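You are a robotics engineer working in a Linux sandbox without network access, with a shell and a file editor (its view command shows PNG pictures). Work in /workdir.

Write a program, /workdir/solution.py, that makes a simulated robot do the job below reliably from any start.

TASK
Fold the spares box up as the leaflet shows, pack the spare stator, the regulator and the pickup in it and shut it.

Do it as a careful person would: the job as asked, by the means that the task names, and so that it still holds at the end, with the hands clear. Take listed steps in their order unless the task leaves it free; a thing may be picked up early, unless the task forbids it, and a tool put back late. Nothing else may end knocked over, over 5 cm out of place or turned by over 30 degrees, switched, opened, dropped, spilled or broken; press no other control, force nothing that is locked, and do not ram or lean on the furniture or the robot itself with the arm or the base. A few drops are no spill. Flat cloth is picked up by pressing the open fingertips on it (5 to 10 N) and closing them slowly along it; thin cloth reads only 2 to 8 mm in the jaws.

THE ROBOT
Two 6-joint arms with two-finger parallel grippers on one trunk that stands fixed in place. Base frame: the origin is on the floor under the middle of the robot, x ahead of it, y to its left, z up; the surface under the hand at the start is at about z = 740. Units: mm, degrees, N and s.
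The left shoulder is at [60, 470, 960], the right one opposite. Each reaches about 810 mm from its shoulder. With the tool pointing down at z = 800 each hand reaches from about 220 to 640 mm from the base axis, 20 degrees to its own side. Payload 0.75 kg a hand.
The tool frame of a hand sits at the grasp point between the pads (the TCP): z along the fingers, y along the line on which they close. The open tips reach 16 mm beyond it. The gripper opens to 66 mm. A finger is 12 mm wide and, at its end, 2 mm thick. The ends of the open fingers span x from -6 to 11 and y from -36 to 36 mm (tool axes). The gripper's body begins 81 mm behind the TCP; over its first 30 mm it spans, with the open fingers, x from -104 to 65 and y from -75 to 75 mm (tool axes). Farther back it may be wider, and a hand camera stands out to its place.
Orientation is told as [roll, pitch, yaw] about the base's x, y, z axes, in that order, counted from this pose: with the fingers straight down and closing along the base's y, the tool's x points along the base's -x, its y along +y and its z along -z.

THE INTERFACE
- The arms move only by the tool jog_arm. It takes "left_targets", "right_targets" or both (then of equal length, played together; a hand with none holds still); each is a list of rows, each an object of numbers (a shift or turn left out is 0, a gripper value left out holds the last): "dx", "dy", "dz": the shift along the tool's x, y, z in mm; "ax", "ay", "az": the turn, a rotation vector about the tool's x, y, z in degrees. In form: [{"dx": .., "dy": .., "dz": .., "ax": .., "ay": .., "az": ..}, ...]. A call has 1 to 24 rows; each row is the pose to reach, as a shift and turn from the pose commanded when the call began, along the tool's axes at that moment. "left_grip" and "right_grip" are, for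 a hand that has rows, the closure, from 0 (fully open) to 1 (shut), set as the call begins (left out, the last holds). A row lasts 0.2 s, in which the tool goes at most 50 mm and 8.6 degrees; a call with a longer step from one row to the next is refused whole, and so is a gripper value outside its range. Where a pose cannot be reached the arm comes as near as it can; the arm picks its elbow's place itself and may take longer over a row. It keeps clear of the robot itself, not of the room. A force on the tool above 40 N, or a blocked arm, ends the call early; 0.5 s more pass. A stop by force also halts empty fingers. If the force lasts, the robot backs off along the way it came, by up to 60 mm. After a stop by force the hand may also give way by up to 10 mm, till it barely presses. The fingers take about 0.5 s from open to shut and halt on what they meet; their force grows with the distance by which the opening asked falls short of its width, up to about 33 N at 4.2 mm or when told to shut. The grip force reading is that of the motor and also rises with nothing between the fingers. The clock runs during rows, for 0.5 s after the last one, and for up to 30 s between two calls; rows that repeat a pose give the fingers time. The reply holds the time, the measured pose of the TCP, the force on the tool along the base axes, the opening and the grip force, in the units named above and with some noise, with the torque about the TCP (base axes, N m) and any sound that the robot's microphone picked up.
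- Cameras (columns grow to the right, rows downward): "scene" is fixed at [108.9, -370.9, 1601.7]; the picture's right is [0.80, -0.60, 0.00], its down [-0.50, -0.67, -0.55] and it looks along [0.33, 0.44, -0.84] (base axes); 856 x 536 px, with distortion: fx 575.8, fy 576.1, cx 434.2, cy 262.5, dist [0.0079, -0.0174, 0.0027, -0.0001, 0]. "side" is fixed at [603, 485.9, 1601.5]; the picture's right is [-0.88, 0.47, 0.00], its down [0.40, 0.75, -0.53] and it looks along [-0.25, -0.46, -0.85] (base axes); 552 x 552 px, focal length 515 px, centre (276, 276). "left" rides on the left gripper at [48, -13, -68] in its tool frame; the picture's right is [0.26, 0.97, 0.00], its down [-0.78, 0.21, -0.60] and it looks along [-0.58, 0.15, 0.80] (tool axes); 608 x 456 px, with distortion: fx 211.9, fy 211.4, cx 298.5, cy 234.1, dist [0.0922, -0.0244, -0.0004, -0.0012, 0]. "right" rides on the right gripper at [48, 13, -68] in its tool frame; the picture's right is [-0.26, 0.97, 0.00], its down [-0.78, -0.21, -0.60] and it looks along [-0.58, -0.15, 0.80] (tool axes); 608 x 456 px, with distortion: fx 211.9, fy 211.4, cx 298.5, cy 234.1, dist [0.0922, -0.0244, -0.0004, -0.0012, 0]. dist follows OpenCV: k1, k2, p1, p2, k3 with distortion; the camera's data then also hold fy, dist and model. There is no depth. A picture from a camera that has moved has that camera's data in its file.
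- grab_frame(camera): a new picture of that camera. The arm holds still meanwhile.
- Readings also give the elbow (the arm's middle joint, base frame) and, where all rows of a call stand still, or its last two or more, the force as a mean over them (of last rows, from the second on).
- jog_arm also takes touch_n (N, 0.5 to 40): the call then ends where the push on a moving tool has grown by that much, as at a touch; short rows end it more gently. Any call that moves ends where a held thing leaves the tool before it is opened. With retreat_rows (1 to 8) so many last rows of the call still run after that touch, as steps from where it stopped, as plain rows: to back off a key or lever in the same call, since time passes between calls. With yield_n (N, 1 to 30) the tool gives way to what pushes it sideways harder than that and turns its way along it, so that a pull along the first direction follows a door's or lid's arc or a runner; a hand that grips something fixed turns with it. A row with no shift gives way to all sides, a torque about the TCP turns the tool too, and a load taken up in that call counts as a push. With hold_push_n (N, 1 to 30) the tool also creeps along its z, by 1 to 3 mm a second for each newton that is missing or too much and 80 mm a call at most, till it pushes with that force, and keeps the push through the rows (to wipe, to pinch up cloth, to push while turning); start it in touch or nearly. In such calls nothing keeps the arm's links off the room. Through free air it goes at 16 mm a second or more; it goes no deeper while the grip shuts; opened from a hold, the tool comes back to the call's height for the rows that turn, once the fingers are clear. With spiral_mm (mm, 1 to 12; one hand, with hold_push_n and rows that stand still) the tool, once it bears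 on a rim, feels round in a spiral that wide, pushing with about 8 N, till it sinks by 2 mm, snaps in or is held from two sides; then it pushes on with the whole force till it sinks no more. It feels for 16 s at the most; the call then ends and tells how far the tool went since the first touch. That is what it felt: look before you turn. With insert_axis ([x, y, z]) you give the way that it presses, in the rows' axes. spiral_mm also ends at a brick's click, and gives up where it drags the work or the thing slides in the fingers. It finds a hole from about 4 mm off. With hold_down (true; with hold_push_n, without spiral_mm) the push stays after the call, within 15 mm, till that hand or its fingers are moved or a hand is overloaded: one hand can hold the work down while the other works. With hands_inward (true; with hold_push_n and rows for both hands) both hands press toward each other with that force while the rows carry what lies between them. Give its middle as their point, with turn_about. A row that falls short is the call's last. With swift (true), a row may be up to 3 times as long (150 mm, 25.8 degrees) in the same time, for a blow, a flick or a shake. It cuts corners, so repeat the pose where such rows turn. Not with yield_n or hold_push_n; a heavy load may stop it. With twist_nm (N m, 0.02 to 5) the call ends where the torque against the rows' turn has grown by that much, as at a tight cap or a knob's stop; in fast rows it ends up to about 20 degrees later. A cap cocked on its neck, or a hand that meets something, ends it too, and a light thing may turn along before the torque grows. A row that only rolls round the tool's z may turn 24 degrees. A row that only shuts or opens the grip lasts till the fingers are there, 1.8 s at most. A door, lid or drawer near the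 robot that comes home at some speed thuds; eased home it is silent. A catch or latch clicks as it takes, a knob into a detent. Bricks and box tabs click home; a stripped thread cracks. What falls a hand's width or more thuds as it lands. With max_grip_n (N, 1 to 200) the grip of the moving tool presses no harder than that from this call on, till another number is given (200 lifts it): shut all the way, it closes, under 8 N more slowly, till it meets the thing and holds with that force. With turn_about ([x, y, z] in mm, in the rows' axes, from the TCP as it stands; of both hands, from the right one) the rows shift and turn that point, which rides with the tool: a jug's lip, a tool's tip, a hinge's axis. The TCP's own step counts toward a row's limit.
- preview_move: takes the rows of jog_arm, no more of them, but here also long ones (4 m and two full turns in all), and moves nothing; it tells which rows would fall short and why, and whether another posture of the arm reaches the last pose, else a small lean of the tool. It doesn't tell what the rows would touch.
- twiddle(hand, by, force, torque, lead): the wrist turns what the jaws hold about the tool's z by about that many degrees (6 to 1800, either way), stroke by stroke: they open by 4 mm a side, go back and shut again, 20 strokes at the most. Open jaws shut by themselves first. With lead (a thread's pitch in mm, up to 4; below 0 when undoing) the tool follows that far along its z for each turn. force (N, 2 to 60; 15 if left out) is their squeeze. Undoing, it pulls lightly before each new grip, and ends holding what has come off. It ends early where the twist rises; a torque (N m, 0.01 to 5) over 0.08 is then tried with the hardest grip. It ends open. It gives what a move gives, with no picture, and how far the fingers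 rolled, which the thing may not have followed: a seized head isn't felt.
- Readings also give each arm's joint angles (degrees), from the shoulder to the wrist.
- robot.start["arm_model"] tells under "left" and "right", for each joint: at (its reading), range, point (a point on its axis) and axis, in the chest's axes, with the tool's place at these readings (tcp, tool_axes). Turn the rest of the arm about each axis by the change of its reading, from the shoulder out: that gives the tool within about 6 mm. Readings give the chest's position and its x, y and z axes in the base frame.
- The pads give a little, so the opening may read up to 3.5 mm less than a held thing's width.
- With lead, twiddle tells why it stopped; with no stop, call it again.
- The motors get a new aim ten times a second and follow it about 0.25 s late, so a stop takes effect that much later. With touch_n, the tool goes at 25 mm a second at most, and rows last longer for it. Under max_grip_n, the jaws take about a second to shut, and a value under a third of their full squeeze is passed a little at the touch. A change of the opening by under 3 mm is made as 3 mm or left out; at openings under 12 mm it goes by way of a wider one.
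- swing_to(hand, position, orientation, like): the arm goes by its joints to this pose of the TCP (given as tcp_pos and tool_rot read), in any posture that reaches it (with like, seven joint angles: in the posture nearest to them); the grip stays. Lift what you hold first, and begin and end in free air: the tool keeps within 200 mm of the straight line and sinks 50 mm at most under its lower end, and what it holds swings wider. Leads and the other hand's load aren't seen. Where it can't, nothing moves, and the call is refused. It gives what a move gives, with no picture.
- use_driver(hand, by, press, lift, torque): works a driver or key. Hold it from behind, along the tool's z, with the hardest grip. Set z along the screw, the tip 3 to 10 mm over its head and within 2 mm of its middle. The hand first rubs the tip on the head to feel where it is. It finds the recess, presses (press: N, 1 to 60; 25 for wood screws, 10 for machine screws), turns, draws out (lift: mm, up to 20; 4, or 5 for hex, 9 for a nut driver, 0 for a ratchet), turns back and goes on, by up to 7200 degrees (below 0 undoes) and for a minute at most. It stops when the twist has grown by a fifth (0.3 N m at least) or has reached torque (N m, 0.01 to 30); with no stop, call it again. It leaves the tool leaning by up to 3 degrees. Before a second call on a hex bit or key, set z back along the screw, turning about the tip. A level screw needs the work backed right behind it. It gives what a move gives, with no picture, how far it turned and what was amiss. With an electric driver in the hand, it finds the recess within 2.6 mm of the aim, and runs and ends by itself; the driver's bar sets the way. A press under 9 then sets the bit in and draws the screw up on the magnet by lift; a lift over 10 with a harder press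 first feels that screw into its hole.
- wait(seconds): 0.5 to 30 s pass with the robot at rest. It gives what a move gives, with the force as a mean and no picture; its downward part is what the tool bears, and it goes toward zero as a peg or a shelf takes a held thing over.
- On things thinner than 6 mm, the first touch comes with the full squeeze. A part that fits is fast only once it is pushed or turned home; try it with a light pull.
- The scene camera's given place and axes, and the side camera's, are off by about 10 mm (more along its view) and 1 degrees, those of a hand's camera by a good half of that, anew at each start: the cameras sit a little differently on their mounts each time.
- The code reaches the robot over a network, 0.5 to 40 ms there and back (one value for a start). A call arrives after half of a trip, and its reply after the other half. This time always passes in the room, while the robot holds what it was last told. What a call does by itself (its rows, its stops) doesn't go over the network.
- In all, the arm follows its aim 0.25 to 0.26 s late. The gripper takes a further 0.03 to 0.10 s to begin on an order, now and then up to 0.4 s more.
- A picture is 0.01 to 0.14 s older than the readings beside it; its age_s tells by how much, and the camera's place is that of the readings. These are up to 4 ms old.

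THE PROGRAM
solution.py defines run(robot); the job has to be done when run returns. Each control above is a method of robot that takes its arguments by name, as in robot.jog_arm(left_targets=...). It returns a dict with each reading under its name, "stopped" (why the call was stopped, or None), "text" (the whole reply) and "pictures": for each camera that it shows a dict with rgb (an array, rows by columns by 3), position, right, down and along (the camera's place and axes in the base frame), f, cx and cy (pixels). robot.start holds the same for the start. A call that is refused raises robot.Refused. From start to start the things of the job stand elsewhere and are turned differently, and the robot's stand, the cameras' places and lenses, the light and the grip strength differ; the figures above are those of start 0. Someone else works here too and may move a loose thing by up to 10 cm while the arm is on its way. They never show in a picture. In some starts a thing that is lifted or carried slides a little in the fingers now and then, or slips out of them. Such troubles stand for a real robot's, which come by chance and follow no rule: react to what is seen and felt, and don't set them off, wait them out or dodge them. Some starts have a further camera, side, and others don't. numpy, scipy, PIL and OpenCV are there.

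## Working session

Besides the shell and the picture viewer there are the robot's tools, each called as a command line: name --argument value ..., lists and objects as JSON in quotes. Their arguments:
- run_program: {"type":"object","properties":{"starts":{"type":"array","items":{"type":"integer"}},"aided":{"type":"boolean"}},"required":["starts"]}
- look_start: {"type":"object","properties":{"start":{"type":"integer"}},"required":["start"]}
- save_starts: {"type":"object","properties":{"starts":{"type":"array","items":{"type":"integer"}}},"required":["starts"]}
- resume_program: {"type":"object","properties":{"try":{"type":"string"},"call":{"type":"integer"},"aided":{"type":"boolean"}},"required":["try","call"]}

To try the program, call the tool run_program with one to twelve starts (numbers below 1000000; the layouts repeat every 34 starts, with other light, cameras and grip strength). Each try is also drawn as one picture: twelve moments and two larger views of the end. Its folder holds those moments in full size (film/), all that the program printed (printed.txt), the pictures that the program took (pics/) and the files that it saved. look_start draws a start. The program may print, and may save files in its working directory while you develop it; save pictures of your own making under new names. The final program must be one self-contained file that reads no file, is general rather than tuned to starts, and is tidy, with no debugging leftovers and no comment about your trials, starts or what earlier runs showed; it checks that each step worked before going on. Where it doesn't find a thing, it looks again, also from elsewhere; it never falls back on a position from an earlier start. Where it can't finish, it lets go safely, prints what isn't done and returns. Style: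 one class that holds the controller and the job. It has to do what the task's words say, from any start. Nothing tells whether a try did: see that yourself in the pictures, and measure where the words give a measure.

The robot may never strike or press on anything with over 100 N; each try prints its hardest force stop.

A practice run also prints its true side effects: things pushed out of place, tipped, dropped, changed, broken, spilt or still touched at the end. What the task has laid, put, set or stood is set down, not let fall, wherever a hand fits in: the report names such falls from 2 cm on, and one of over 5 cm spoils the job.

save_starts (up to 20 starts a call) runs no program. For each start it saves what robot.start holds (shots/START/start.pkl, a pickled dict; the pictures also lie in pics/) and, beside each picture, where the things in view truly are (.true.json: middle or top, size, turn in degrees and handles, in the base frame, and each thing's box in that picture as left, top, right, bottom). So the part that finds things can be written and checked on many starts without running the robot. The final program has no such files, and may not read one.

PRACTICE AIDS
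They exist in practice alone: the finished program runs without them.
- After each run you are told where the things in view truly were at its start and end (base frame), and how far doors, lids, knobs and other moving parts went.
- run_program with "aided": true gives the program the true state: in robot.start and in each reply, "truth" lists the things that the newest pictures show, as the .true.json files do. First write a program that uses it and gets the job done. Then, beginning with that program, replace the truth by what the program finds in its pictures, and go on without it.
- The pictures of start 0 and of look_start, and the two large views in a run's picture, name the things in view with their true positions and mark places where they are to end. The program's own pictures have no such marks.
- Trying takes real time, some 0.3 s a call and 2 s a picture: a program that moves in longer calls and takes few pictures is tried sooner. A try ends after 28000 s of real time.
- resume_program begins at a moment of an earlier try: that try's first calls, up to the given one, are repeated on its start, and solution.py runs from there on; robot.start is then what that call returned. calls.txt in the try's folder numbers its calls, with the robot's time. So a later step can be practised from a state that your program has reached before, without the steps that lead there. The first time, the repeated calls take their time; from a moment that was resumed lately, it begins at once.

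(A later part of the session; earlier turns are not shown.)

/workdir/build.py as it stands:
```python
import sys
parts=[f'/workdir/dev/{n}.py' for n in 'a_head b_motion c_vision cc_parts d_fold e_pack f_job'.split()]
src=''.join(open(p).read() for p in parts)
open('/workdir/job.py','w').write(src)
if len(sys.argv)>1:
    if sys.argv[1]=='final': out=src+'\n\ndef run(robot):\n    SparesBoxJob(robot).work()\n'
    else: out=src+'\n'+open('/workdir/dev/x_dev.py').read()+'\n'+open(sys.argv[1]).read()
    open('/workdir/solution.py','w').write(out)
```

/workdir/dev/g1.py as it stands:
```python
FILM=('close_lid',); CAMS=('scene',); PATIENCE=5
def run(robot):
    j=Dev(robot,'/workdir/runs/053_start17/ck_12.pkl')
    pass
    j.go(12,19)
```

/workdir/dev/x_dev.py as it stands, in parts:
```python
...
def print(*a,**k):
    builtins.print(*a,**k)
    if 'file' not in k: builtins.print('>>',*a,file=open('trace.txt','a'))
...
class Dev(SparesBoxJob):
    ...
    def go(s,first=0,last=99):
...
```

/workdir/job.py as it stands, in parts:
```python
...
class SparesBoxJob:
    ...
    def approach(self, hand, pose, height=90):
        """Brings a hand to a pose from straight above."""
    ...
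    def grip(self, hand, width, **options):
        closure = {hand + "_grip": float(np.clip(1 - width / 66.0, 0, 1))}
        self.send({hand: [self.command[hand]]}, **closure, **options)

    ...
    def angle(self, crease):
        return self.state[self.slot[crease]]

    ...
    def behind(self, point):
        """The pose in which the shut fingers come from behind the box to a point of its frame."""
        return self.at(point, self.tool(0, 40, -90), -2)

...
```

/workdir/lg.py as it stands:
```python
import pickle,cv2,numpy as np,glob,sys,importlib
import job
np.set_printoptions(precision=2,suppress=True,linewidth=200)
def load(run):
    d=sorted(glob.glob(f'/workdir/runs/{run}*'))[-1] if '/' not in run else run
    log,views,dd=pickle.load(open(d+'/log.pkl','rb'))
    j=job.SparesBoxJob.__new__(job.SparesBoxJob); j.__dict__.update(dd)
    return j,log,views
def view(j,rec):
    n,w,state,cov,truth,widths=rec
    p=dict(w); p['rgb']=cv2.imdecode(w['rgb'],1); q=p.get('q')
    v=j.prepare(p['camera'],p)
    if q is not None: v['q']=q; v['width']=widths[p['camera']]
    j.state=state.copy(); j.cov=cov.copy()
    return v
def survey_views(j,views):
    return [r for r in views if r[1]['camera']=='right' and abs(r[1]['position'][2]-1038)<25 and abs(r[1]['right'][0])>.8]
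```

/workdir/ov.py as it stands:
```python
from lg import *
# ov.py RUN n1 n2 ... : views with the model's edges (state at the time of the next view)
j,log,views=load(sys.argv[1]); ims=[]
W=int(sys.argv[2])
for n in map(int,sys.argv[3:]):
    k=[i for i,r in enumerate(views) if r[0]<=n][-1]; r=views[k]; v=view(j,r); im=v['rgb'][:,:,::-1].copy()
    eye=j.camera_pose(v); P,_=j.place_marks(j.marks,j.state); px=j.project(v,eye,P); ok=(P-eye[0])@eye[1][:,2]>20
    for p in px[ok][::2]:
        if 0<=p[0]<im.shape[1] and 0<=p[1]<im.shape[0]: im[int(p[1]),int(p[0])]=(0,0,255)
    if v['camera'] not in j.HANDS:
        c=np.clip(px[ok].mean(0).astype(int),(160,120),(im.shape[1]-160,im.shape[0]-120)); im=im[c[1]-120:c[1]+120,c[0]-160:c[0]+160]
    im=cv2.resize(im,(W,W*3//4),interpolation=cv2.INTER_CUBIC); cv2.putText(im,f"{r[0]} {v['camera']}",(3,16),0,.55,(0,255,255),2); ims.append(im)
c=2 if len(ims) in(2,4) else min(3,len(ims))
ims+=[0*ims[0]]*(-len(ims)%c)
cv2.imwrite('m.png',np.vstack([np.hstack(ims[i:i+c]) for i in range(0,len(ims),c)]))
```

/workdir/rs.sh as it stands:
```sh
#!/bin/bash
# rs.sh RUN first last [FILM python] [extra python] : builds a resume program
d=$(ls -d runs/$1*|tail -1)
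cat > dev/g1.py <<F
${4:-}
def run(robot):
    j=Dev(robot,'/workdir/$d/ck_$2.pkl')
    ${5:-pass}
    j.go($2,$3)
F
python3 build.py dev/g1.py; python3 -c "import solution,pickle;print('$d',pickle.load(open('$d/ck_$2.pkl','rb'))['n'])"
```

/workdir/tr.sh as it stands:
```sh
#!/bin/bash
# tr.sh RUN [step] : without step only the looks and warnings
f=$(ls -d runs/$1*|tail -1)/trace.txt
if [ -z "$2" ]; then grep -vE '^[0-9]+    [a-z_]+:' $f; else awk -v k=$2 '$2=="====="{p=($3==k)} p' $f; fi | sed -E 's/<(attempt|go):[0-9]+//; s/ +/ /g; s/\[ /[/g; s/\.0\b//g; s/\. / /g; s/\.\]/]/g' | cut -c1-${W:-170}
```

resume_program --try "053_start17" --call 434 --aided true

```text
start 17: the program ran to its end; ended at 1167 s after 389 calls; force stops 5, the hardest at 47 N; side effects: kit box is still touched; kit box flap is still touched; picture: runs/055_start17/film.png
truly, at the start (base frame, mm): spares box middle [483.0, 232.0, 741.0], turned 6.0 degrees; spare stator middle [539.0, -62.0, 753.0], turned 159.0 degrees; spares box inside top [483.0, 234.0, 743.0], turned 6.0 degrees; regulator middle [327.0, -107.0, 751.0], turned 111.0 degrees; pickup middle [362.0, -26.0, 750.0], turned -175.0 degrees; spares box left front ear middle [373.0, 117.0, 741.0], turned to -0.0 degrees (shut 90.0, open 0.0); spares box inner wall middle [501.0, 74.0, 741.0], turned to -0.0 degrees (shut 90.0, open 0.0); spares box left side middle [362.0, 219.0, 741.0], turned to 0.0 degrees (shut 90.0, open 0.0); spares box wall top middle [498.0, 102.0, 741.0], turned to -0.0 degrees (shut 90.0, open 0.0); spares box front wall middle [494.0, 131.0, 741.0], turned to -0.0 degrees (shut 90.0, open 0.0); spares box left back ear middle [351.0, 320.0, 741.0], turned to 0.0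 degrees (shut 90.0, open 0.0); spares box back wall middle [472.0, 334.0, 741.0], turned to -0.0 degrees (shut 90.0, open 0.0); spares box left lid wing middle [351.0, 421.0, 741.0], turned to 0.0 degrees (shut 90.0, open 0.0); spares box right front ear middle [616.0, 144.0, 741.0], turned to -0.0 degrees (shut 90.0, open 0.0); spares box lid middle [462.0, 430.0, 741.0], turned to 0.0 degrees (shut 90.0, open 0.0); spares box right side middle [605.0, 246.0, 741.0], turned to 0.0 degrees (shut 90.0, open 0.0)
truly, at the end (base frame, mm): spares box middle [397.0, -78.0, 741.0], turned 1.0 degrees; spare stator middle [542.0, -266.0, 753.0], turned 159.0 degrees; spares box inside top [397.0, -77.0, 743.0], turned 1.0 degrees; regulator middle [343.0, -262.0, 751.0], turned 92.0 degrees; pickup middle [442.0, -253.0, 750.0], turned -176.0 degrees; spares box lid flap middle [391.0, 196.0, 782.0], turned to 68.1 degrees (shut 90.0, open 0.0); spares box inner wall middle [399.0, -148.0, 768.0], turned to 98.2 degrees (shut 90.0, open 0.0); spares box front wall middle [399.0, -155.0, 767.0], turned to 89.5 degrees (shut 90.0, open 0.0); spares box wall top middle [399.0, -152.0, 793.0], turned to 80.9 degrees (shut 90.0, open 0.0); spares box right front ear middle [466.0, -150.0, 767.0], turned to 89.6 degrees (shut 90.0, open 0.0); spares box right side middle [494.0, -76.0, 767.0], turned to 89.9 degrees (shut 90.0, open 0.0); spares box left side middle [301.0, -81.0, 767.0], turned to 89.9 degrees (shut 90.0, open 0.0); spares box lid middle [393.0, 120.0, 751.0], turned to 8.0 degrees (shut 90.0, open 0.0); spares box right back ear middle [463.0, -3.0, 767.0], turned to 88.3 degrees (shut 90.0, open 0.0); spares box left back ear middle [327.0, -6.0, 767.0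], turned to 87.8 degrees (shut 90.0, open 0.0); spares box back wall middle [395.0, 24.0, 741.0], turned to 0.0 degrees (shut 90.0, open 0.0)
truly, parts that move: spares box left front ear turns from 90 (shut) to 0 (open) degrees: -0 at the start, -0 to -0 on the way, -0 at the end; spares box inner wall turns from 90 (shut) to 0 (open) degrees: -0 at the start, -0 to 99.4 on the way, 98.2 at the end; spares box left side turns from 90 (shut) to 0 (open) degrees: 0 at the start, 0 to 90 on the way, 89.9 at the end; spares box wall top turns from 90 (shut) to 0 (open) degrees: -0 at the start, -0 to 81.2 on the way, 80.9 at the end; spares box front wall turns from 90 (shut) to 0 (open) degrees: -0 at the start, -0 to 89.7 on the way, 89.5 at the end; spares box left back ear turns from 90 (shut) to 0 (open) degrees: 0 at the start, 0 to 88.6 on the way, 87.8 at the end; spares box back wall turns from 90 (shut) to 0 (open) degrees: -0 at the start, -1.1 to 10.7 on the way, 0 at the end; spares box left lid wing turns from 90 (shut) to 0 (open) degrees: 0 at the start, 0 to 167.2 on the way, 86 at the end
Trying to raise the back wall: stopped in row 4 (right hand): the force on the tool passed its limit at 40 N (the readings are from after the stop); the commanded pose is now the measured one.
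Trying to raise the back wall: stopped in row 11 (right hand): the force on the tool passed its limit at 40 N (the readings are from after the stop); the commanded pose is now the measured one.
Trying to raise the back wall: stopped in row 5 (left hand): the force on the tool passed its limit at 44 N (the readings are from after the stop); the commanded pose is now the measured one.
Trying to raise the back wall: stopped in row 5 (left hand): the force on the tool passed its limit at 46 N (the readings are from after the stop); the commanded pose is now the measured one.
Trying to raise the back wall: stopped in row 5 (left hand): the force on the tool passed its limit at 47 N (the readings are from after the stop); the commanded pose is now the measured one.
GAVE UP 15 raise the back wall 823
```

```bash
cd /workdir && W=150 ./tr.sh 055 | grep -vE "L (hold|tow)" | head -40; W=170 ./tr.sh 055 15 | head -50
```

```text
434 ===== 12 fold the lid's flap and wings ('flap',) 649.5 08:36
463 L start_flap:985<fold_flap:1438 2 150 0.92 [342.5 -73.3 0 ] [345, -76] 0 
474 L fold_flap:1439<fold_lid_edge:1510 4 608 0.72 [342.7 -74.8 -0.2] [344, -77] -1 flap=3/3
479 L start_flap:985<fold_flap:1438 2 123 0.91 [342 -74.4 -0.3] [344, -77] -1 
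492 L fold_flap:1439<fold_lid_edge:1510 4 551 0.68 [341.9 -77.3 -0.4] [343, -80] -1 flap=21/22
508 L fold_flap:1443<fold_lid_edge:1510 4 529 0.66 [337.6 -82.7 -1.6] [339, -85] -2 flap=77/77
508 ===== 13 fold the lid's flap and wings ('wing+',) 732 09:47
524 L start_flap:985<fold_flap:1438 2 164 0.85 [339.3 -87.1 -1.6] [340, -89] -2 
534 L fold_flap:1439<fold_lid_edge:1507 4 535 0.64 [337.7 -89 -1.5] [339, -90] -2 wing+=14/17
549 L fold_flap:1443<fold_lid_edge:1507 4 524 0.59 [339.3 -91.6 -1 ] [340, -93] -1 wing+=89/90
549 ===== 14 fold the lid's flap and wings ('wing-',) 782 10:27
579 L start_flap:985<fold_flap:1438 2 111 0.87 [394.3 -76.3 3.2] [396, -78] 3 
582 ! touch_down:918<start_flap:986 ['left'] {'plat': 10}
583 ! touch_down:918<start_flap:986 ['left'] {'plat': 10}
592 L fold_flap:1439<fold_lid_edge:1507 4 565 0.7 [394.3 -77.7 2.5] [395, -79] 2 wing-=21/18
593 ! approach:316<raise_flap:1026 ['left'] {'plat': 7}
595 ! raise_flap:1029<fold_flap:1441 ['left'] {'plat': 10}
605 L fold_flap:1443<fold_lid_edge:1507 4 577 0.71 [392.6 -81.7 1.9] [393, -84] 2 wing-=87/86
605 ===== 15 raise the back wall () 852.3 11:22
621 L start_flap:985<fold_back:1525 2 106 0.85 [391.1 -82.5 2.2] [392, -85] 2 
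633 L fold_back:1527 4 545 0.65 [391.8 -83.8 2.2] [392, -85] 2 back=-0/0 lid=19/19
638 # ['stops so far: 1, the hardest at 40 N', 'stopped in row 4 (right hand): the force on the tool passed its limit at 40 N (the readings are from a
>> Trying to raise the back wall: stopped in row 4 (right hand): the force on the tool passed its limit at 40 N (the readings are from after the stop)
638 LETGO None
651 L search:884<relocate:907 4 467 0.5 [394.7 -76.5 1.4] [395, -78] 1 back=0/-0 lid=8/10
651 L search:884<relocate:907 4 484 0.52 [394.8 -76.5 1.4] [395, -78] 1 back=0/-0 lid=8/10
665 L start_flap:985<fold_back:1525 2 74 0.62 [393.4 -75.4 1 ] [396, -78] 1 
677 L fold_back:1527 4 538 0.65 [394.9 -75.3 1.5] [396, -78] 1 back=1/0 lid=11/12
682 # ['stops so far: 2, the hardest at 40 N', 'stopped in row 11 (right hand): the force on the tool passed its limit at 40 N (the readings are from 
>> Trying to raise the back wall: stopped in row 11 (right hand): the force on the tool passed its limit at 40 N (the readings are from after the stop
682 LETGO None
694 L search:884<relocate:907 4 409 0.45 [401.8 -94.6 -1.6] [402, -96] -2 back=9/-0 lid=-3/14
694 L search:884<relocate:907 4 411 0.45 [401.8 -94.5 -1.6] [402, -96] -2 back=9/-0 lid=-3/14
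722 L start_flap:985<fold_back:1525 FAILED 2 40 0.37 [392.2 -78.5 1.3] [394, -81] 1 
724 L start_flap:985<fold_back:1525 4 309 0.38 [392.9 -78.5 1.5] [394, -81] 1 
737 L fold_back:1527 4 525 0.61 [393.3 -78.3 1.5] [394, -81] 1 back=2/0 lid=8/11
740 # ['stops so far: 3, the hardest at 44 N', 'stopped in row 5 (left hand): the force on the tool passed its limit at 44 N (the readings are from af
>> Trying to raise the back wall: stopped in row 5 (left hand): the force on the tool passed its limit at 44 N (the readings are from after the stop);
740 LETGO None
752 L search:884<relocate:907 4 521 0.57 [393.8 -78.5 1.6] [395, -81] 1 back=1/-0 lid=5/8
605 ===== 15 raise the back wall () 852.3 11:22
612 L hold:940<fold_back:1518 2 209 0.48 [390.3 -82.8 1.9] [392, -85] 2 
613 touch_down:915<hold:941 r tip [-0.4 -2.1 11.9] miss [0.2 0.1 0.1] F [1 -0 2] w 0
614 touch_down:918<hold:941 r tip [-2.1 -3.7 3.6] miss [2 1.6 0.4] F [-3 -4 9] w 0
615 bear:928<hold:942 r tip [-2 -3.8 3.4] miss [-0.2 -0.1 0.1] F [4 3 13] w 0
616 bear:928<fold_back:1523 r tip [-2 -3.6 3.3] miss [-0.2 -0.3 0.1] F [1 -2 24] w 0
621 L start_flap:985<fold_back:1525 2 106 0.85 [391.1 -82.5 2.2] [392, -85] 2 
622 touch_down:915<start_flap:986 l tip [-0.4 245.8 18.3] miss [0.3 -0 0.3] F [-2 2 1] w 65.9
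623 touch_down:918<start_flap:986 l tip [0.3 246.2 9.6] miss [-0.3 -0.4 1 ] F [-1 2 4] w 65.9
624 start_flap:991<fold_back:1525 l tip [-0 240.1 10.3] miss [-0 0.6 -0.4] F [-3 12 7] w 65.9
625 start_flap:995<fold_back:1525 l tip [-0 240 10.3] miss [-0 0.7 -0.4] F [-3 13 5] w 65.9
627 start_flap:998<fold_back:1525 l tip [-0.9 172.3 131.5] miss [0.9 -0.4 3.1] F [-1 7 3] w 65.9
628 start_flap:1000<fold_back:1525 l tip [0.1 244 136.7] miss [-0.2 1.7 -0.7] F [4 -3 -0] w 65.9
633 L fold_back:1527 4 545 0.65 [391.8 -83.8 2.2] [392, -85] 2 back=-0/0 lid=19/19
634 bear:928<fold_back:1523 r tip [-3.6 -3 3.3] miss [-0.1 -0.1 -0 ] F [2 -1 23] w 0
638 # ['stops so far: 1, the hardest at 40 N', 'stopped in row 4 (right hand): the force on the tool passed its limit at 40 N (the readings are from after the stop); the 
>> Trying to raise the back wall: stopped in row 4 (right hand): the force on the tool passed its limit at 40 N (the readings are from after the stop); the commanded pose
638 LETGO None
640 let_go:1568<let_go:1705 l tip [9.4 315.9 80.2] miss [-2 -0.5 -2.1] F [3 -2 -3] w 18
644 let_go:1568<let_go:1705 r tip [-0.5 -20.8 75.4] miss [-1.4 -5.7 -8.6] F [3 2 -2] w 0
651 L search:884<relocate:907 4 467 0.5 [394.7 -76.5 1.4] [395, -78] 1 back=0/-0 lid=8/10
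651 L search:884<relocate:907 4 484 0.52 [394.8 -76.5 1.4] [395, -78] 1 back=0/-0 lid=8/10
656 L hold:940<fold_back:1518 2 208 0.49 [393.6 -75.8 1.1] [395, -78] 1 
657 touch_down:915<hold:941 r tip [-0.3 -0.8 11.7] miss [0.2 -1.3 0.3] F [0 -1 1] w 0
658 touch_down:918<hold:941 r tip [-1.6 -2.8 3.7] miss [1.5 0.8 0.2] F [-4 -5 11] w 0
659 bear:928<hold:942 r tip [-1.6 -3.4 3.4] miss [-0.1 0.5 0.3] F [2 3 13] w 0
660 bear:928<fold_back:1523 r tip [-1.6 -3.3 3.4] miss [-0.2 -0.2 -0 ] F [1 -0 18] w 0
665 L start_flap:985<fold_back:1525 2 74 0.62 [393.4 -75.4 1 ] [396, -78] 1 
666 touch_down:915<start_flap:986 l tip [-0.3 246.6 18.4] miss [0.2 -0.9 0.3] F [-2 2 2] w 65.9
667 touch_down:918<start_flap:986 l tip [-1.2 247.4 9.5] miss [1.1 -1.6 1.2] F [-3 5 8] w 65.9
668 start_flap:991<fold_back:1525 l tip [-4.7 228.8 10.7] miss [4.6 12 -0.9] F [-3 4 3] w 65.9
669 start_flap:995<fold_back:1525 l tip [-5.2 225.5 11.5] miss [5.1 15.2 -1.7] F [-3 3 1] w 65.9
671 start_flap:998<fold_back:1525 l tip [-10.9 166.2 127 ] miss [10.9 5.8 7.6] F [-3 4 0] w 65.9
672 start_flap:1000<fold_back:1525 l tip [0.1 245.6 135.4] miss [-0.1 0.2 0.6] F [3 -3 0] w 65.9
677 L fold_back:1527 4 538 0.65 [394.9 -75.3 1.5] [396, -78] 1 back=1/0 lid=11/12
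678 bear:928<fold_back:1523 r tip [-3 -3.9 3.5] miss [-0.2 -0.1 -0 ] F [2 1 16] w 0
682 # ['stops so far: 2, the hardest at 40 N', 'stopped in row 11 (right hand): the force on the tool passed its limit at 40 N (the readings are from after the stop); the
>> Trying to raise the back wall: stopped in row 11 (right hand): the force on the tool passed its limit at 40 N (the readings are from after the stop); the commanded pos
682 LETGO None
684 let_go:1568<let_go:1705 l tip [23.9 288.3 118 ] miss [-2.7 1.2 5.2] F [3 -1 -1] w 18.4
687 let_go:1568<let_go:1705 r tip [6.5 -32.5 76.1] miss [-4.1 -4.2 -9.5] F [4 2 -2] w 0
694 L search:884<relocate:907 4 409 0.45 [401.8 -94.6 -1.6] [402, -96] -2 back=9/-0 lid=-3/14
694 L search:884<relocate:907 4 411 0.45 [401.8 -94.5 -1.6] [402, -96] -2 back=9/-0 lid=-3/14
699 L tow:1113<fold_back:1517 2 136 0.39 [400.8 -93.4 -1.5] [402, -96] -2 
700 tow:1114<fold_back:1517 r tip [0 -71.1 36.2] miss [-0.1 -2 -2.2] F [2 -0 0] w 36
702 tow:1119<fold_back:1517 r tip [1 -73.3 35.9] miss [-1.1 0.2 -1.9] F [-3 -3 2] w 8.6
708 L tow:1123<fold_back:1517 4 306 0.37 [392.9 -77.8 1.5] [394, -81] 1 
713 L hold:940<fold_back:1518 2 179 0.4 [392.2 -78.5 1.3] [394, -81] 1 
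714 touch_down:915<hold:941 r tip [1.1 -1.9 11.5] miss [-1.3 -0.2 0.4] F [-0 0 1] w 0
715 touch_down:918<hold:941 r tip [-0 -5 3.5] miss [-0.1 2.9 0.5] F [-5 -4 7] w 0
```

```bash
cd /workdir && python3 - <<'E'
import pickle,numpy as np
np.set_printoptions(precision=1,suppress=True,linewidth=200)
log,views,dd=pickle.load(open('runs/055_start17/log.pkl','rb'))
for n,name,kw,r,c in log:
    if 633<n<641 or 678<n<684: print(n,name,{k:(len(v) if 'targets' in k else v) for k,v in kw.items()},r.get('left_tcp_pos'),r.get('left_tool_rot'),r.get('left_contact_force'),r.get('left_width'),'R',r.get('right_tcp_pos'),r.get('right_contact_force'))
E
W=170 ./tr.sh 053 15 | sed -n 12,30p; python3 ov.py 055 420 630 631 632 633
```

```text
634 jog_arm {'right_targets': 2} [385.3, 159.2, 908.2] [-17.5, -0.1, 4.9] [1.9, -0.3, -2.2] 65.9 R [393.4, -93.8, 759.5] [2.2, -0.6, 22.7]
635 jog_arm {'left_targets': 10} [386.8, 208.8, 843.0] [-39.6, 0.6, 4.7] [0.1, -0.5, 2.4] 65.9 R [393.4, -93.8, 759.5] [2.3, 0.7, 22.9]
636 jog_arm {'left_targets': 4} [386.5, 210.9, 778.6] [-39.4, 0.8, 4.6] [-1.4, 0.8, 2.5] 65.9 R [393.4, -93.8, 759.5] [2.4, -0.2, 22.3]
637 jog_arm {'left_targets': 1, 'left_grip': 1.0} [388.3, 210.8, 778.3] [-39.6, 0.3, 4.6] [-2.4, 1.9, 1.5] 1.8 R [393.4, -93.8, 759.5] [2.6, -0.7, 23.2]
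638 jog_arm {'left_targets': 18} [396.0, 202.3, 777.9] [-39.0, -0.6, 5.3] [1.7, -1.7, 1.0] 2.2 R [395.2, -98.3, 759.7] [-1.5, -5.4, 19.0]
639 jog_arm {'left_targets': 1, 'left_grip': 0.7242424242424242} [395.3, 203.3, 777.3] [-38.8, -0.4, 5.4] [-0.1, -0.1, 1.4] 18.0 R [395.4, -97.2, 760.5] [-0.4, -1.3, 1.2]
640 jog_arm {'left_targets': 6} [394.6, 241.5, 832.3] [-39.7, -0.8, 6.1] [2.9, -1.6, -2.6] 18.0 R [395.4, -96.8, 760.6] [-0.2, -0.6, 1.1]
679 jog_arm {'left_targets': 10} [394.4, 222.9, 841.4] [-39.7, 0.9, 3.8] [0.7, -0.2, 1.3] 65.9 R [396.8, -86.6, 759.7] [3.0, 1.5, 16.1]
680 jog_arm {'left_targets': 5} [395.3, 224.3, 773.2] [-40.8, 0.6, 4.1] [-16.7, 15.7, 32.2] 64.4 R [397.2, -86.7, 759.5] [3.3, 3.1, 13.4]
681 jog_arm {'left_targets': 1, 'left_grip': 1.0} [397.1, 219.1, 766.3] [-40.3, 0.2, 4.2] [-2.4, -1.7, 8.7] 2.2 R [396.8, -86.5, 759.7] [3.2, 1.9, 15.8]
682 jog_arm {'left_targets': 20} [418.6, 185.2, 824.0] [-38.5, -1.5, 6.0] [1.2, -0.3, 0.8] 2.2 R [402.6, -99.1, 760.2] [0.3, -0.7, 3.4]
683 jog_arm {'left_targets': 1, 'left_grip': 0.7242424242424242} [418.2, 185.8, 823.1] [-38.5, -1.3, 6.3] [1.2, -0.6, 1.2] 18.4 R [402.7, -98.9, 760.3] [1.4, -0.5, 1.8]
614 start_flap:986<fold_back:1510 l tip [-1.2 172.1 131.5] miss [1.2 -0.1 3.1] F [-1 7 5] w 65.9
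615 start_flap:988<fold_back:1510 l tip [1 245.7 137.8] miss [-1 0 -1.8] F [2 -4 -2] w 65.9
620 L fold_back:1512 4 546 0.66 [394.2 -79.4 2.2] [395, -81] 2 back=-1/0 lid=21/20
621 bear:917<fold_back:1508 r tip [-3.3 -3.5 3.4] miss [-0.2 -0.2 -0 ] F [-2 -3 23] w 0
625 raise_back:1171<fold_back:1514 l tip [-6.7 105.8 118.5] miss [6.6 2.4 1.6] F [-2 4 1] w 0
626 raise_back:1172<fold_back:1514 l tip [-4.5 135.6 6.4] miss [4.4 1.9 2.1] F [-0 -1 2] w 0
627 raise_back:1175<fold_back:1514 l tip [5 76.2 51.6] miss [-5.1 2.4 -8.3] F [-3 8 10] w 0
628 raise_back:1177<fold_back:1514 l tip [-2.2 196.5 59.4] miss [2.1 5 -0.7] F [3 -3 -2] w 0
634 L fold_back:1517 4 283 0.49 [400.2 -84.7 -0.6] [401, -87] -1 back=35/37 lid=46/43
```

View /workdir/m.png

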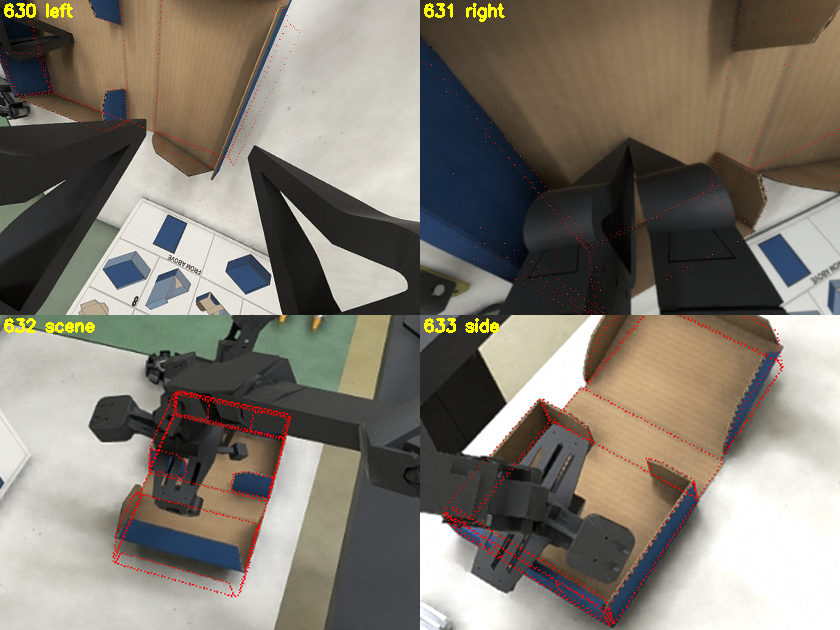

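```bash
cd /workdir && cat > sub.py <<'E'
def sub(f,a,b):
    f='/workdir/dev/'+f+'.py'
    s=open(f).read(); assert s.count(a)==1,(f,a,s.count(a)); open(f,'w').write(s.replace(a,b))
E
python3 - <<'E'
from sub import sub
sub('d_fold','''        self.approach(hand, self.behind(lid(145, 0, ajar) - 22 * flank + (0, 25, table)))
        self.grip(hand, 0)
        path = [lid(143, 0, a) - 22 * flank for a in np.arange(ajar, 73, 5)] + [lid(121, 0, a) for a in (80, 90, 100)]
''','''        path = [lid(143, 0, a) - min(22, lid(143, 0, a)[2] - 4) * flank for a in np.arange(min(ajar, 70), 73, 5)]
        path += [lid(121, 0, a) for a in (80, 90, 100)]
        self.grip(hand, 0)
        self.approach(hand, self.behind(path[0] + (0, 27, table)))
''')
sub('f_job','self.angle("back") + self.angle("lid") < 9:','self.angle("back") + self.angle("lid") < 6:')
E
./rs.sh 055_start17 15 19 "FILM=('close_lid',); CAMS=('scene',); PATIENCE=3"
```

```text
runs/055_start17 605
```

resume_program --try "055_start17" --call 605 --aided true

```text
start 17: the program ran to its end; ended at 1100 s after 179 calls; force stops 0; side effects: none; picture: runs/056_start17/film.png
truly, at the start (base frame, mm): spares box middle [483.0, 232.0, 741.0], turned 6.0 degrees; spare stator middle [539.0, -62.0, 753.0], turned 159.0 degrees; spares box inside top [483.0, 234.0, 743.0], turned 6.0 degrees; regulator middle [327.0, -107.0, 751.0], turned 111.0 degrees; pickup middle [362.0, -26.0, 750.0], turned -175.0 degrees; spares box left front ear middle [373.0, 117.0, 741.0], turned to -0.0 degrees (shut 90.0, open 0.0); spares box inner wall middle [501.0, 74.0, 741.0], turned to -0.0 degrees (shut 90.0, open 0.0); spares box left side middle [362.0, 219.0, 741.0], turned to 0.0 degrees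 (shut 90.0, open 0.0); spares box wall top middle [498.0, 102.0, 741.0], turned to -0.0 degrees (shut 90.0, open 0.0); spares box front wall middle [494.0, 131.0, 741.0], turned to -0.0 degrees (shut 90.0, open 0.0); spares box left back ear middle [351.0, 320.0, 741.0], turned to 0.0 degrees (shut 90.0, open 0.0); spares box back wall middle [472.0, 334.0, 741.0], turned to -0.0 degrees (shut 90.0, open 0.0); spares box left lid wing middle [351.0, 421.0, 741.0], turned to 0.0 degrees (shut 90.0, open 0.0); spares box right front ear middle [616.0, 144.0, 741.0], turned to -0.0 degrees (shut 90.0, open 0.0); spares box lid middle [462.0, 430.0, 741.0], turned to 0.0 degrees (shut 90.0, open 0.0); spares box right side middle [605.0, 246.0, 741.0], turned to 0.0 degrees (shut 90.0, open 0.0)
truly, at the end (base frame, mm): spares box middle [394.0, -90.0, 741.0], turned 0.0 degrees; spares box inside top [394.0, -88.0, 743.0], turned 0.0 degrees; spares box wall top middle [394.0, -163.0, 793.0], turned to 81.1 degrees (shut 90.0, open 0.0); spares box front wall middle [394.0, -167.0, 767.0], turned to 89.5 degrees (shut 90.0, open 0.0); spares box lid flap middle [394.0, -155.0, 774.0], turned to 88.2 degrees (shut 90.0, open 0.0); spares box inner wall middle [394.0, -160.0, 768.0], turned to 98.0 degrees (shut 90.0, open 0.0); spares box lid middle [394.0, -83.0, 794.0], turned to 91.3 degrees (shut 90.0, open 0.0); spares box left lid wing middle [301.0, -87.0, 775.0], turned to 88.0 degrees (shut 90.0, open 0.0); nozzle cap middle [376.0, -504.0, 757.0], turned 93.0 degrees; spares box left side middle [297.0, -91.0, 767.0], turned to 89.9 degrees (shut 90.0, open 0.0); nozzle cap middle [310.0, -504.0, 757.0], turned 90.0 degrees; nozzle middle [460.0, -495.0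, 764.0], turned 90.0 degrees; spares box right lid wing middle [486.0, -85.0, 775.0], turned to 89.2 degrees (shut 90.0, open 0.0); spares box right side middle [490.0, -89.0, 767.0], turned to 89.9 degrees (shut 90.0, open 0.0); nozzle middle [460.0, -545.0, 764.0], turned 90.0 degrees; primer bottle middle [545.0, -525.0, 785.0], turned -90.0 degrees
truly, parts that move: spares box left front ear turns from 90 (shut) to 0 (open) degrees: -0 at the start, -0 to -0 on the way, -0 at the end; spares box inner wall turns from 90 (shut) to 0 (open) degrees: -0 at the start, -0 to 99.3 on the way, 98 at the end; spares box left side turns from 90 (shut) to 0 (open) degrees: 0 at the start, 0 to 90 on the way, 89.9 at the end; spares box wall top turns from 90 (shut) to 0 (open) degrees: -0 at the start, -0 to 81.2 on the way, 81.1 at the end; spares box front wall turns from 90 (shut) to 0 (open) degrees: -0 at the start, -0 to 89.7 on the way, 89.5 at the end; spares box left back ear turns from 90 (shut) to 0 (open) degrees: 0 at the start, 0 to 90 on the way, 89.7 at the end; spares box back wall turns from 90 (shut) to 0 (open) degrees: -0 at the start, -0.9 to 90.5 on the way, 87.4 at the end; spares box left lid wing turns from 90 (shut) to 0 (open) degrees: 0 at the start, 0 to 167.2 on the way, 88 at the end
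DONE 784
```

View /workdir/runs/056_start17/film.png

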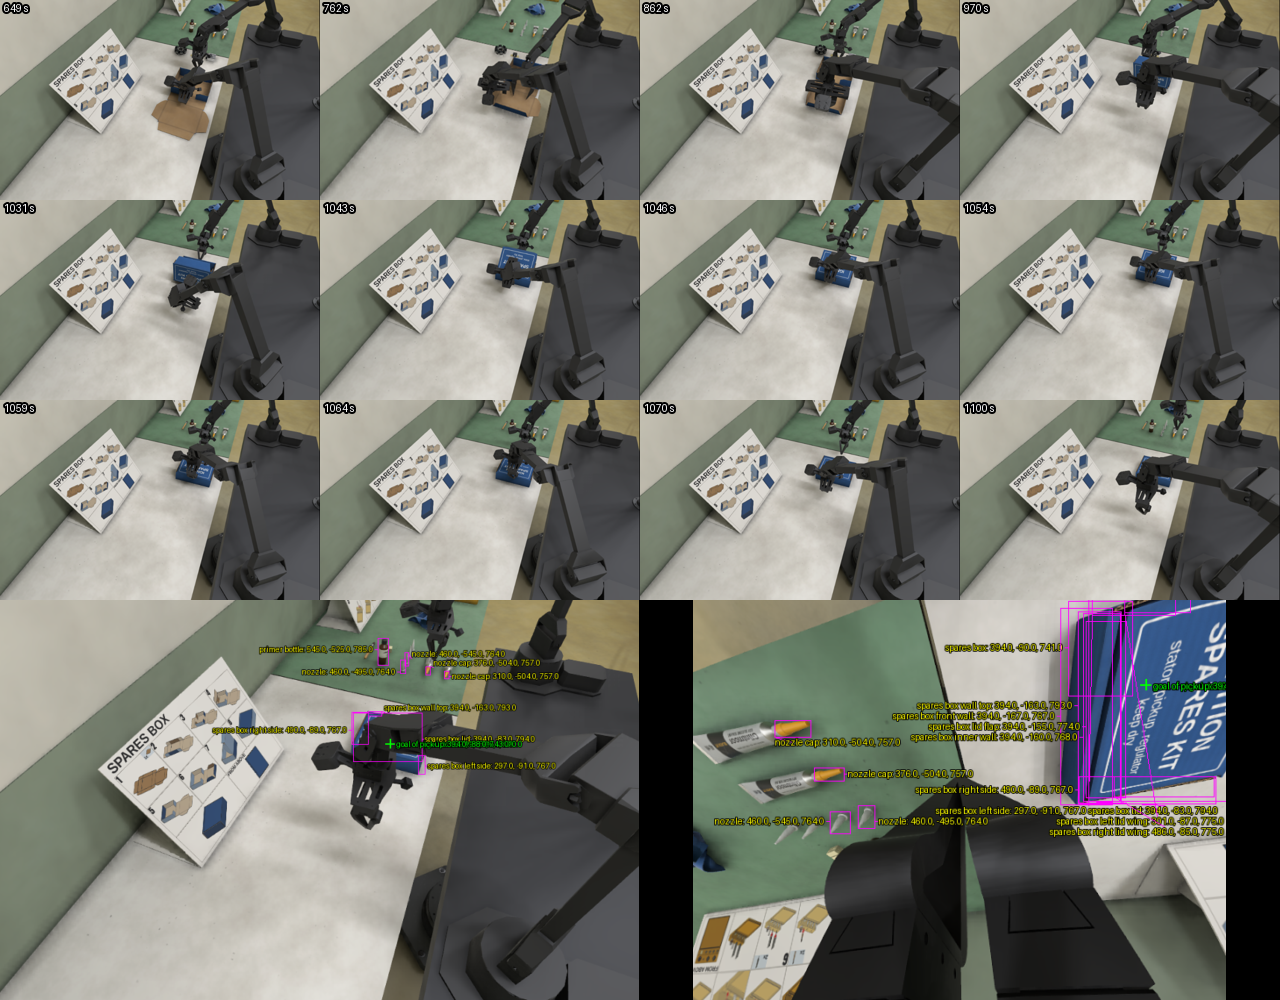

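```bash
cd /workdir && W=150 ./tr.sh 056 19 | tail -42
```

```text
729 close_lid:1379<shut:1543 r tip [-0.3 -78.2 32.9] miss [0.2 -0.8 -0.9] F [-2 -3 2] w 0
730 T [395, -86, 741] 0 0 
731 close_lid:1380<shut:1543 l tip [-31.7 138.2 20.6] miss [0.2 0.3 1 ] F [-2 2 2] w 65.9
732 T [395, -86, 741] 0 0 
733 close_lid:1383<shut:1543 l tip [-31.9 94.1 43.7] miss [0.5 3.3 -3.4] F [-3 6 3] w 65.5
734 T [395, -86, 741] 0 0 back=90
736 close_lid:1385<shut:1543 l tip [1 60.2 70.1] miss [-1.1 0.6 -3.7] F [3 0 -3] w 65.9
737 T [395, -86, 741] 0 0 inner=98
738 close_lid:1388<shut:1543 l tip [-2.2 57.6 66 ] miss [2.1 0.6 -1.8] F [-3 7 1] w 65.9
739 T [395, -86, 741] 0 0 lid=51 wing-=88
740 close_lid:1388<shut:1543 l tip [-1.3 55.3 62.6] miss [1.2 0.5 -1 ] F [-4 7 3] w 65.9
741 T [395, -86, 741] 0 0 lid=59
742 close_lid:1388<shut:1543 l tip [-1.2 53.4 60.2] miss [1.2 0.6 -0.9] F [-2 7 2] w 65.9
743 T [395, -86, 741] 0 0 lid=64
744 close_lid:1391<shut:1543 r tip [-1.3 -99.5 73.1] miss [1.3 -0.5 1 ] F [3 1 -3] w 0
745 T [394, -88, 741] 1 0 
749 L close_lid:1393<shut:1543 4 249 0.52 [392.5 -86 1.1] [394, -89] 1 lid=64/65 back=91/90
750 close_lid:1395<shut:1543 r tip [2.2 -63.4 82.9] miss [-2.3 3.5 0 ] F [-3 -4 0] w 0
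751 T [393, -89, 741] 1 0 flap=103
752 close_lid:1396<shut:1543 l tip [-3.8 50.2 53.8] miss [3.7 0.7 -0 ] F [-3 6 2] w 65.5
752 close_lid:1396<shut:1543 r tip [3.7 -65.5 61.8] miss [-3.8 3.6 0.2] F [-0 -1 1] w 0
753 T [393, -89, 741] 1 0 back=86 lid=82 flap=99
754 close_lid:1397<shut:1543 r tip [-0.1 -101.5 70 ] miss [0 1.5 0.1] F [3 1 -3] w 0
755 T [393, -89, 741] 1 0 flap=93
756 close_lid:1399<shut:1543 l tip [-3.6 47.9 50.8] miss [3.6 1.8 -0.2] F [-3 4 3] w 65.9
757 T [393, -89, 741] 1 0 back=89 lid=85
758 close_lid:1399<shut:1543 l tip [-4.4 47.9 46.4] miss [4.4 1.1 1.4] F [-3 6 3] w 65.9
759 T [393, -89, 741] 1 0 lid=91 flap=89
760 close_lid:1399<shut:1543 l tip [-4.2 46.8 45.8] miss [4.2 1.9 0.4] F [-3 7 9] w 65.5
761 T [393, -89, 741] 1 0 
762 close_lid:1399<shut:1543 l tip [-4.1 46.7 46.1] miss [4.1 1.8 -0.5] F [-3 6 13] w 65.5
763 T [393, -89, 741] 1 0 
764 close_lid:1399<shut:1543 l tip [-5.5 45.8 45.6] miss [5.5 3 1.7] F [4 -6 -2] w 65.9
765 T [393, -89, 741] 1 0 
766 close_lid:1399<shut:1543 l tip [-5.4 46.4 53.1] miss [5.4 3.7 -1.4] F [4 -6 -2] w 65.9
767 T [394, -90, 741] 0 0 
768 close_lid:1400<shut:1543 l tip [-1.6 62.3 52.2] miss [1.5 -0.2 -0.5] F [4 -5 -2] w 65.9
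769 T [394, -90, 741] 0 0 back=87
770 close_lid:1401<shut:1543 l tip [-1.7 132.8 57.5] miss [1.6 -0.2 -0.6] F [4 -5 -1] w 65.9
771 T [394, -90, 741] 0 0 
784 L shut:1549 4 130 0.4 [393.2 -87 1.1] [394, -90] 0 back=90/87 lid=87/91
>> DONE 784
```

```bash
cd /workdir && cat > dev/g0.py <<'E'
FILM=(); CAMS=('left',); PATIENCE=4
def run(robot):
    Dev(robot).go()
E
python3 build.py dev/g0.py && python3 -c "import solution"
```

```text
(no output)
```

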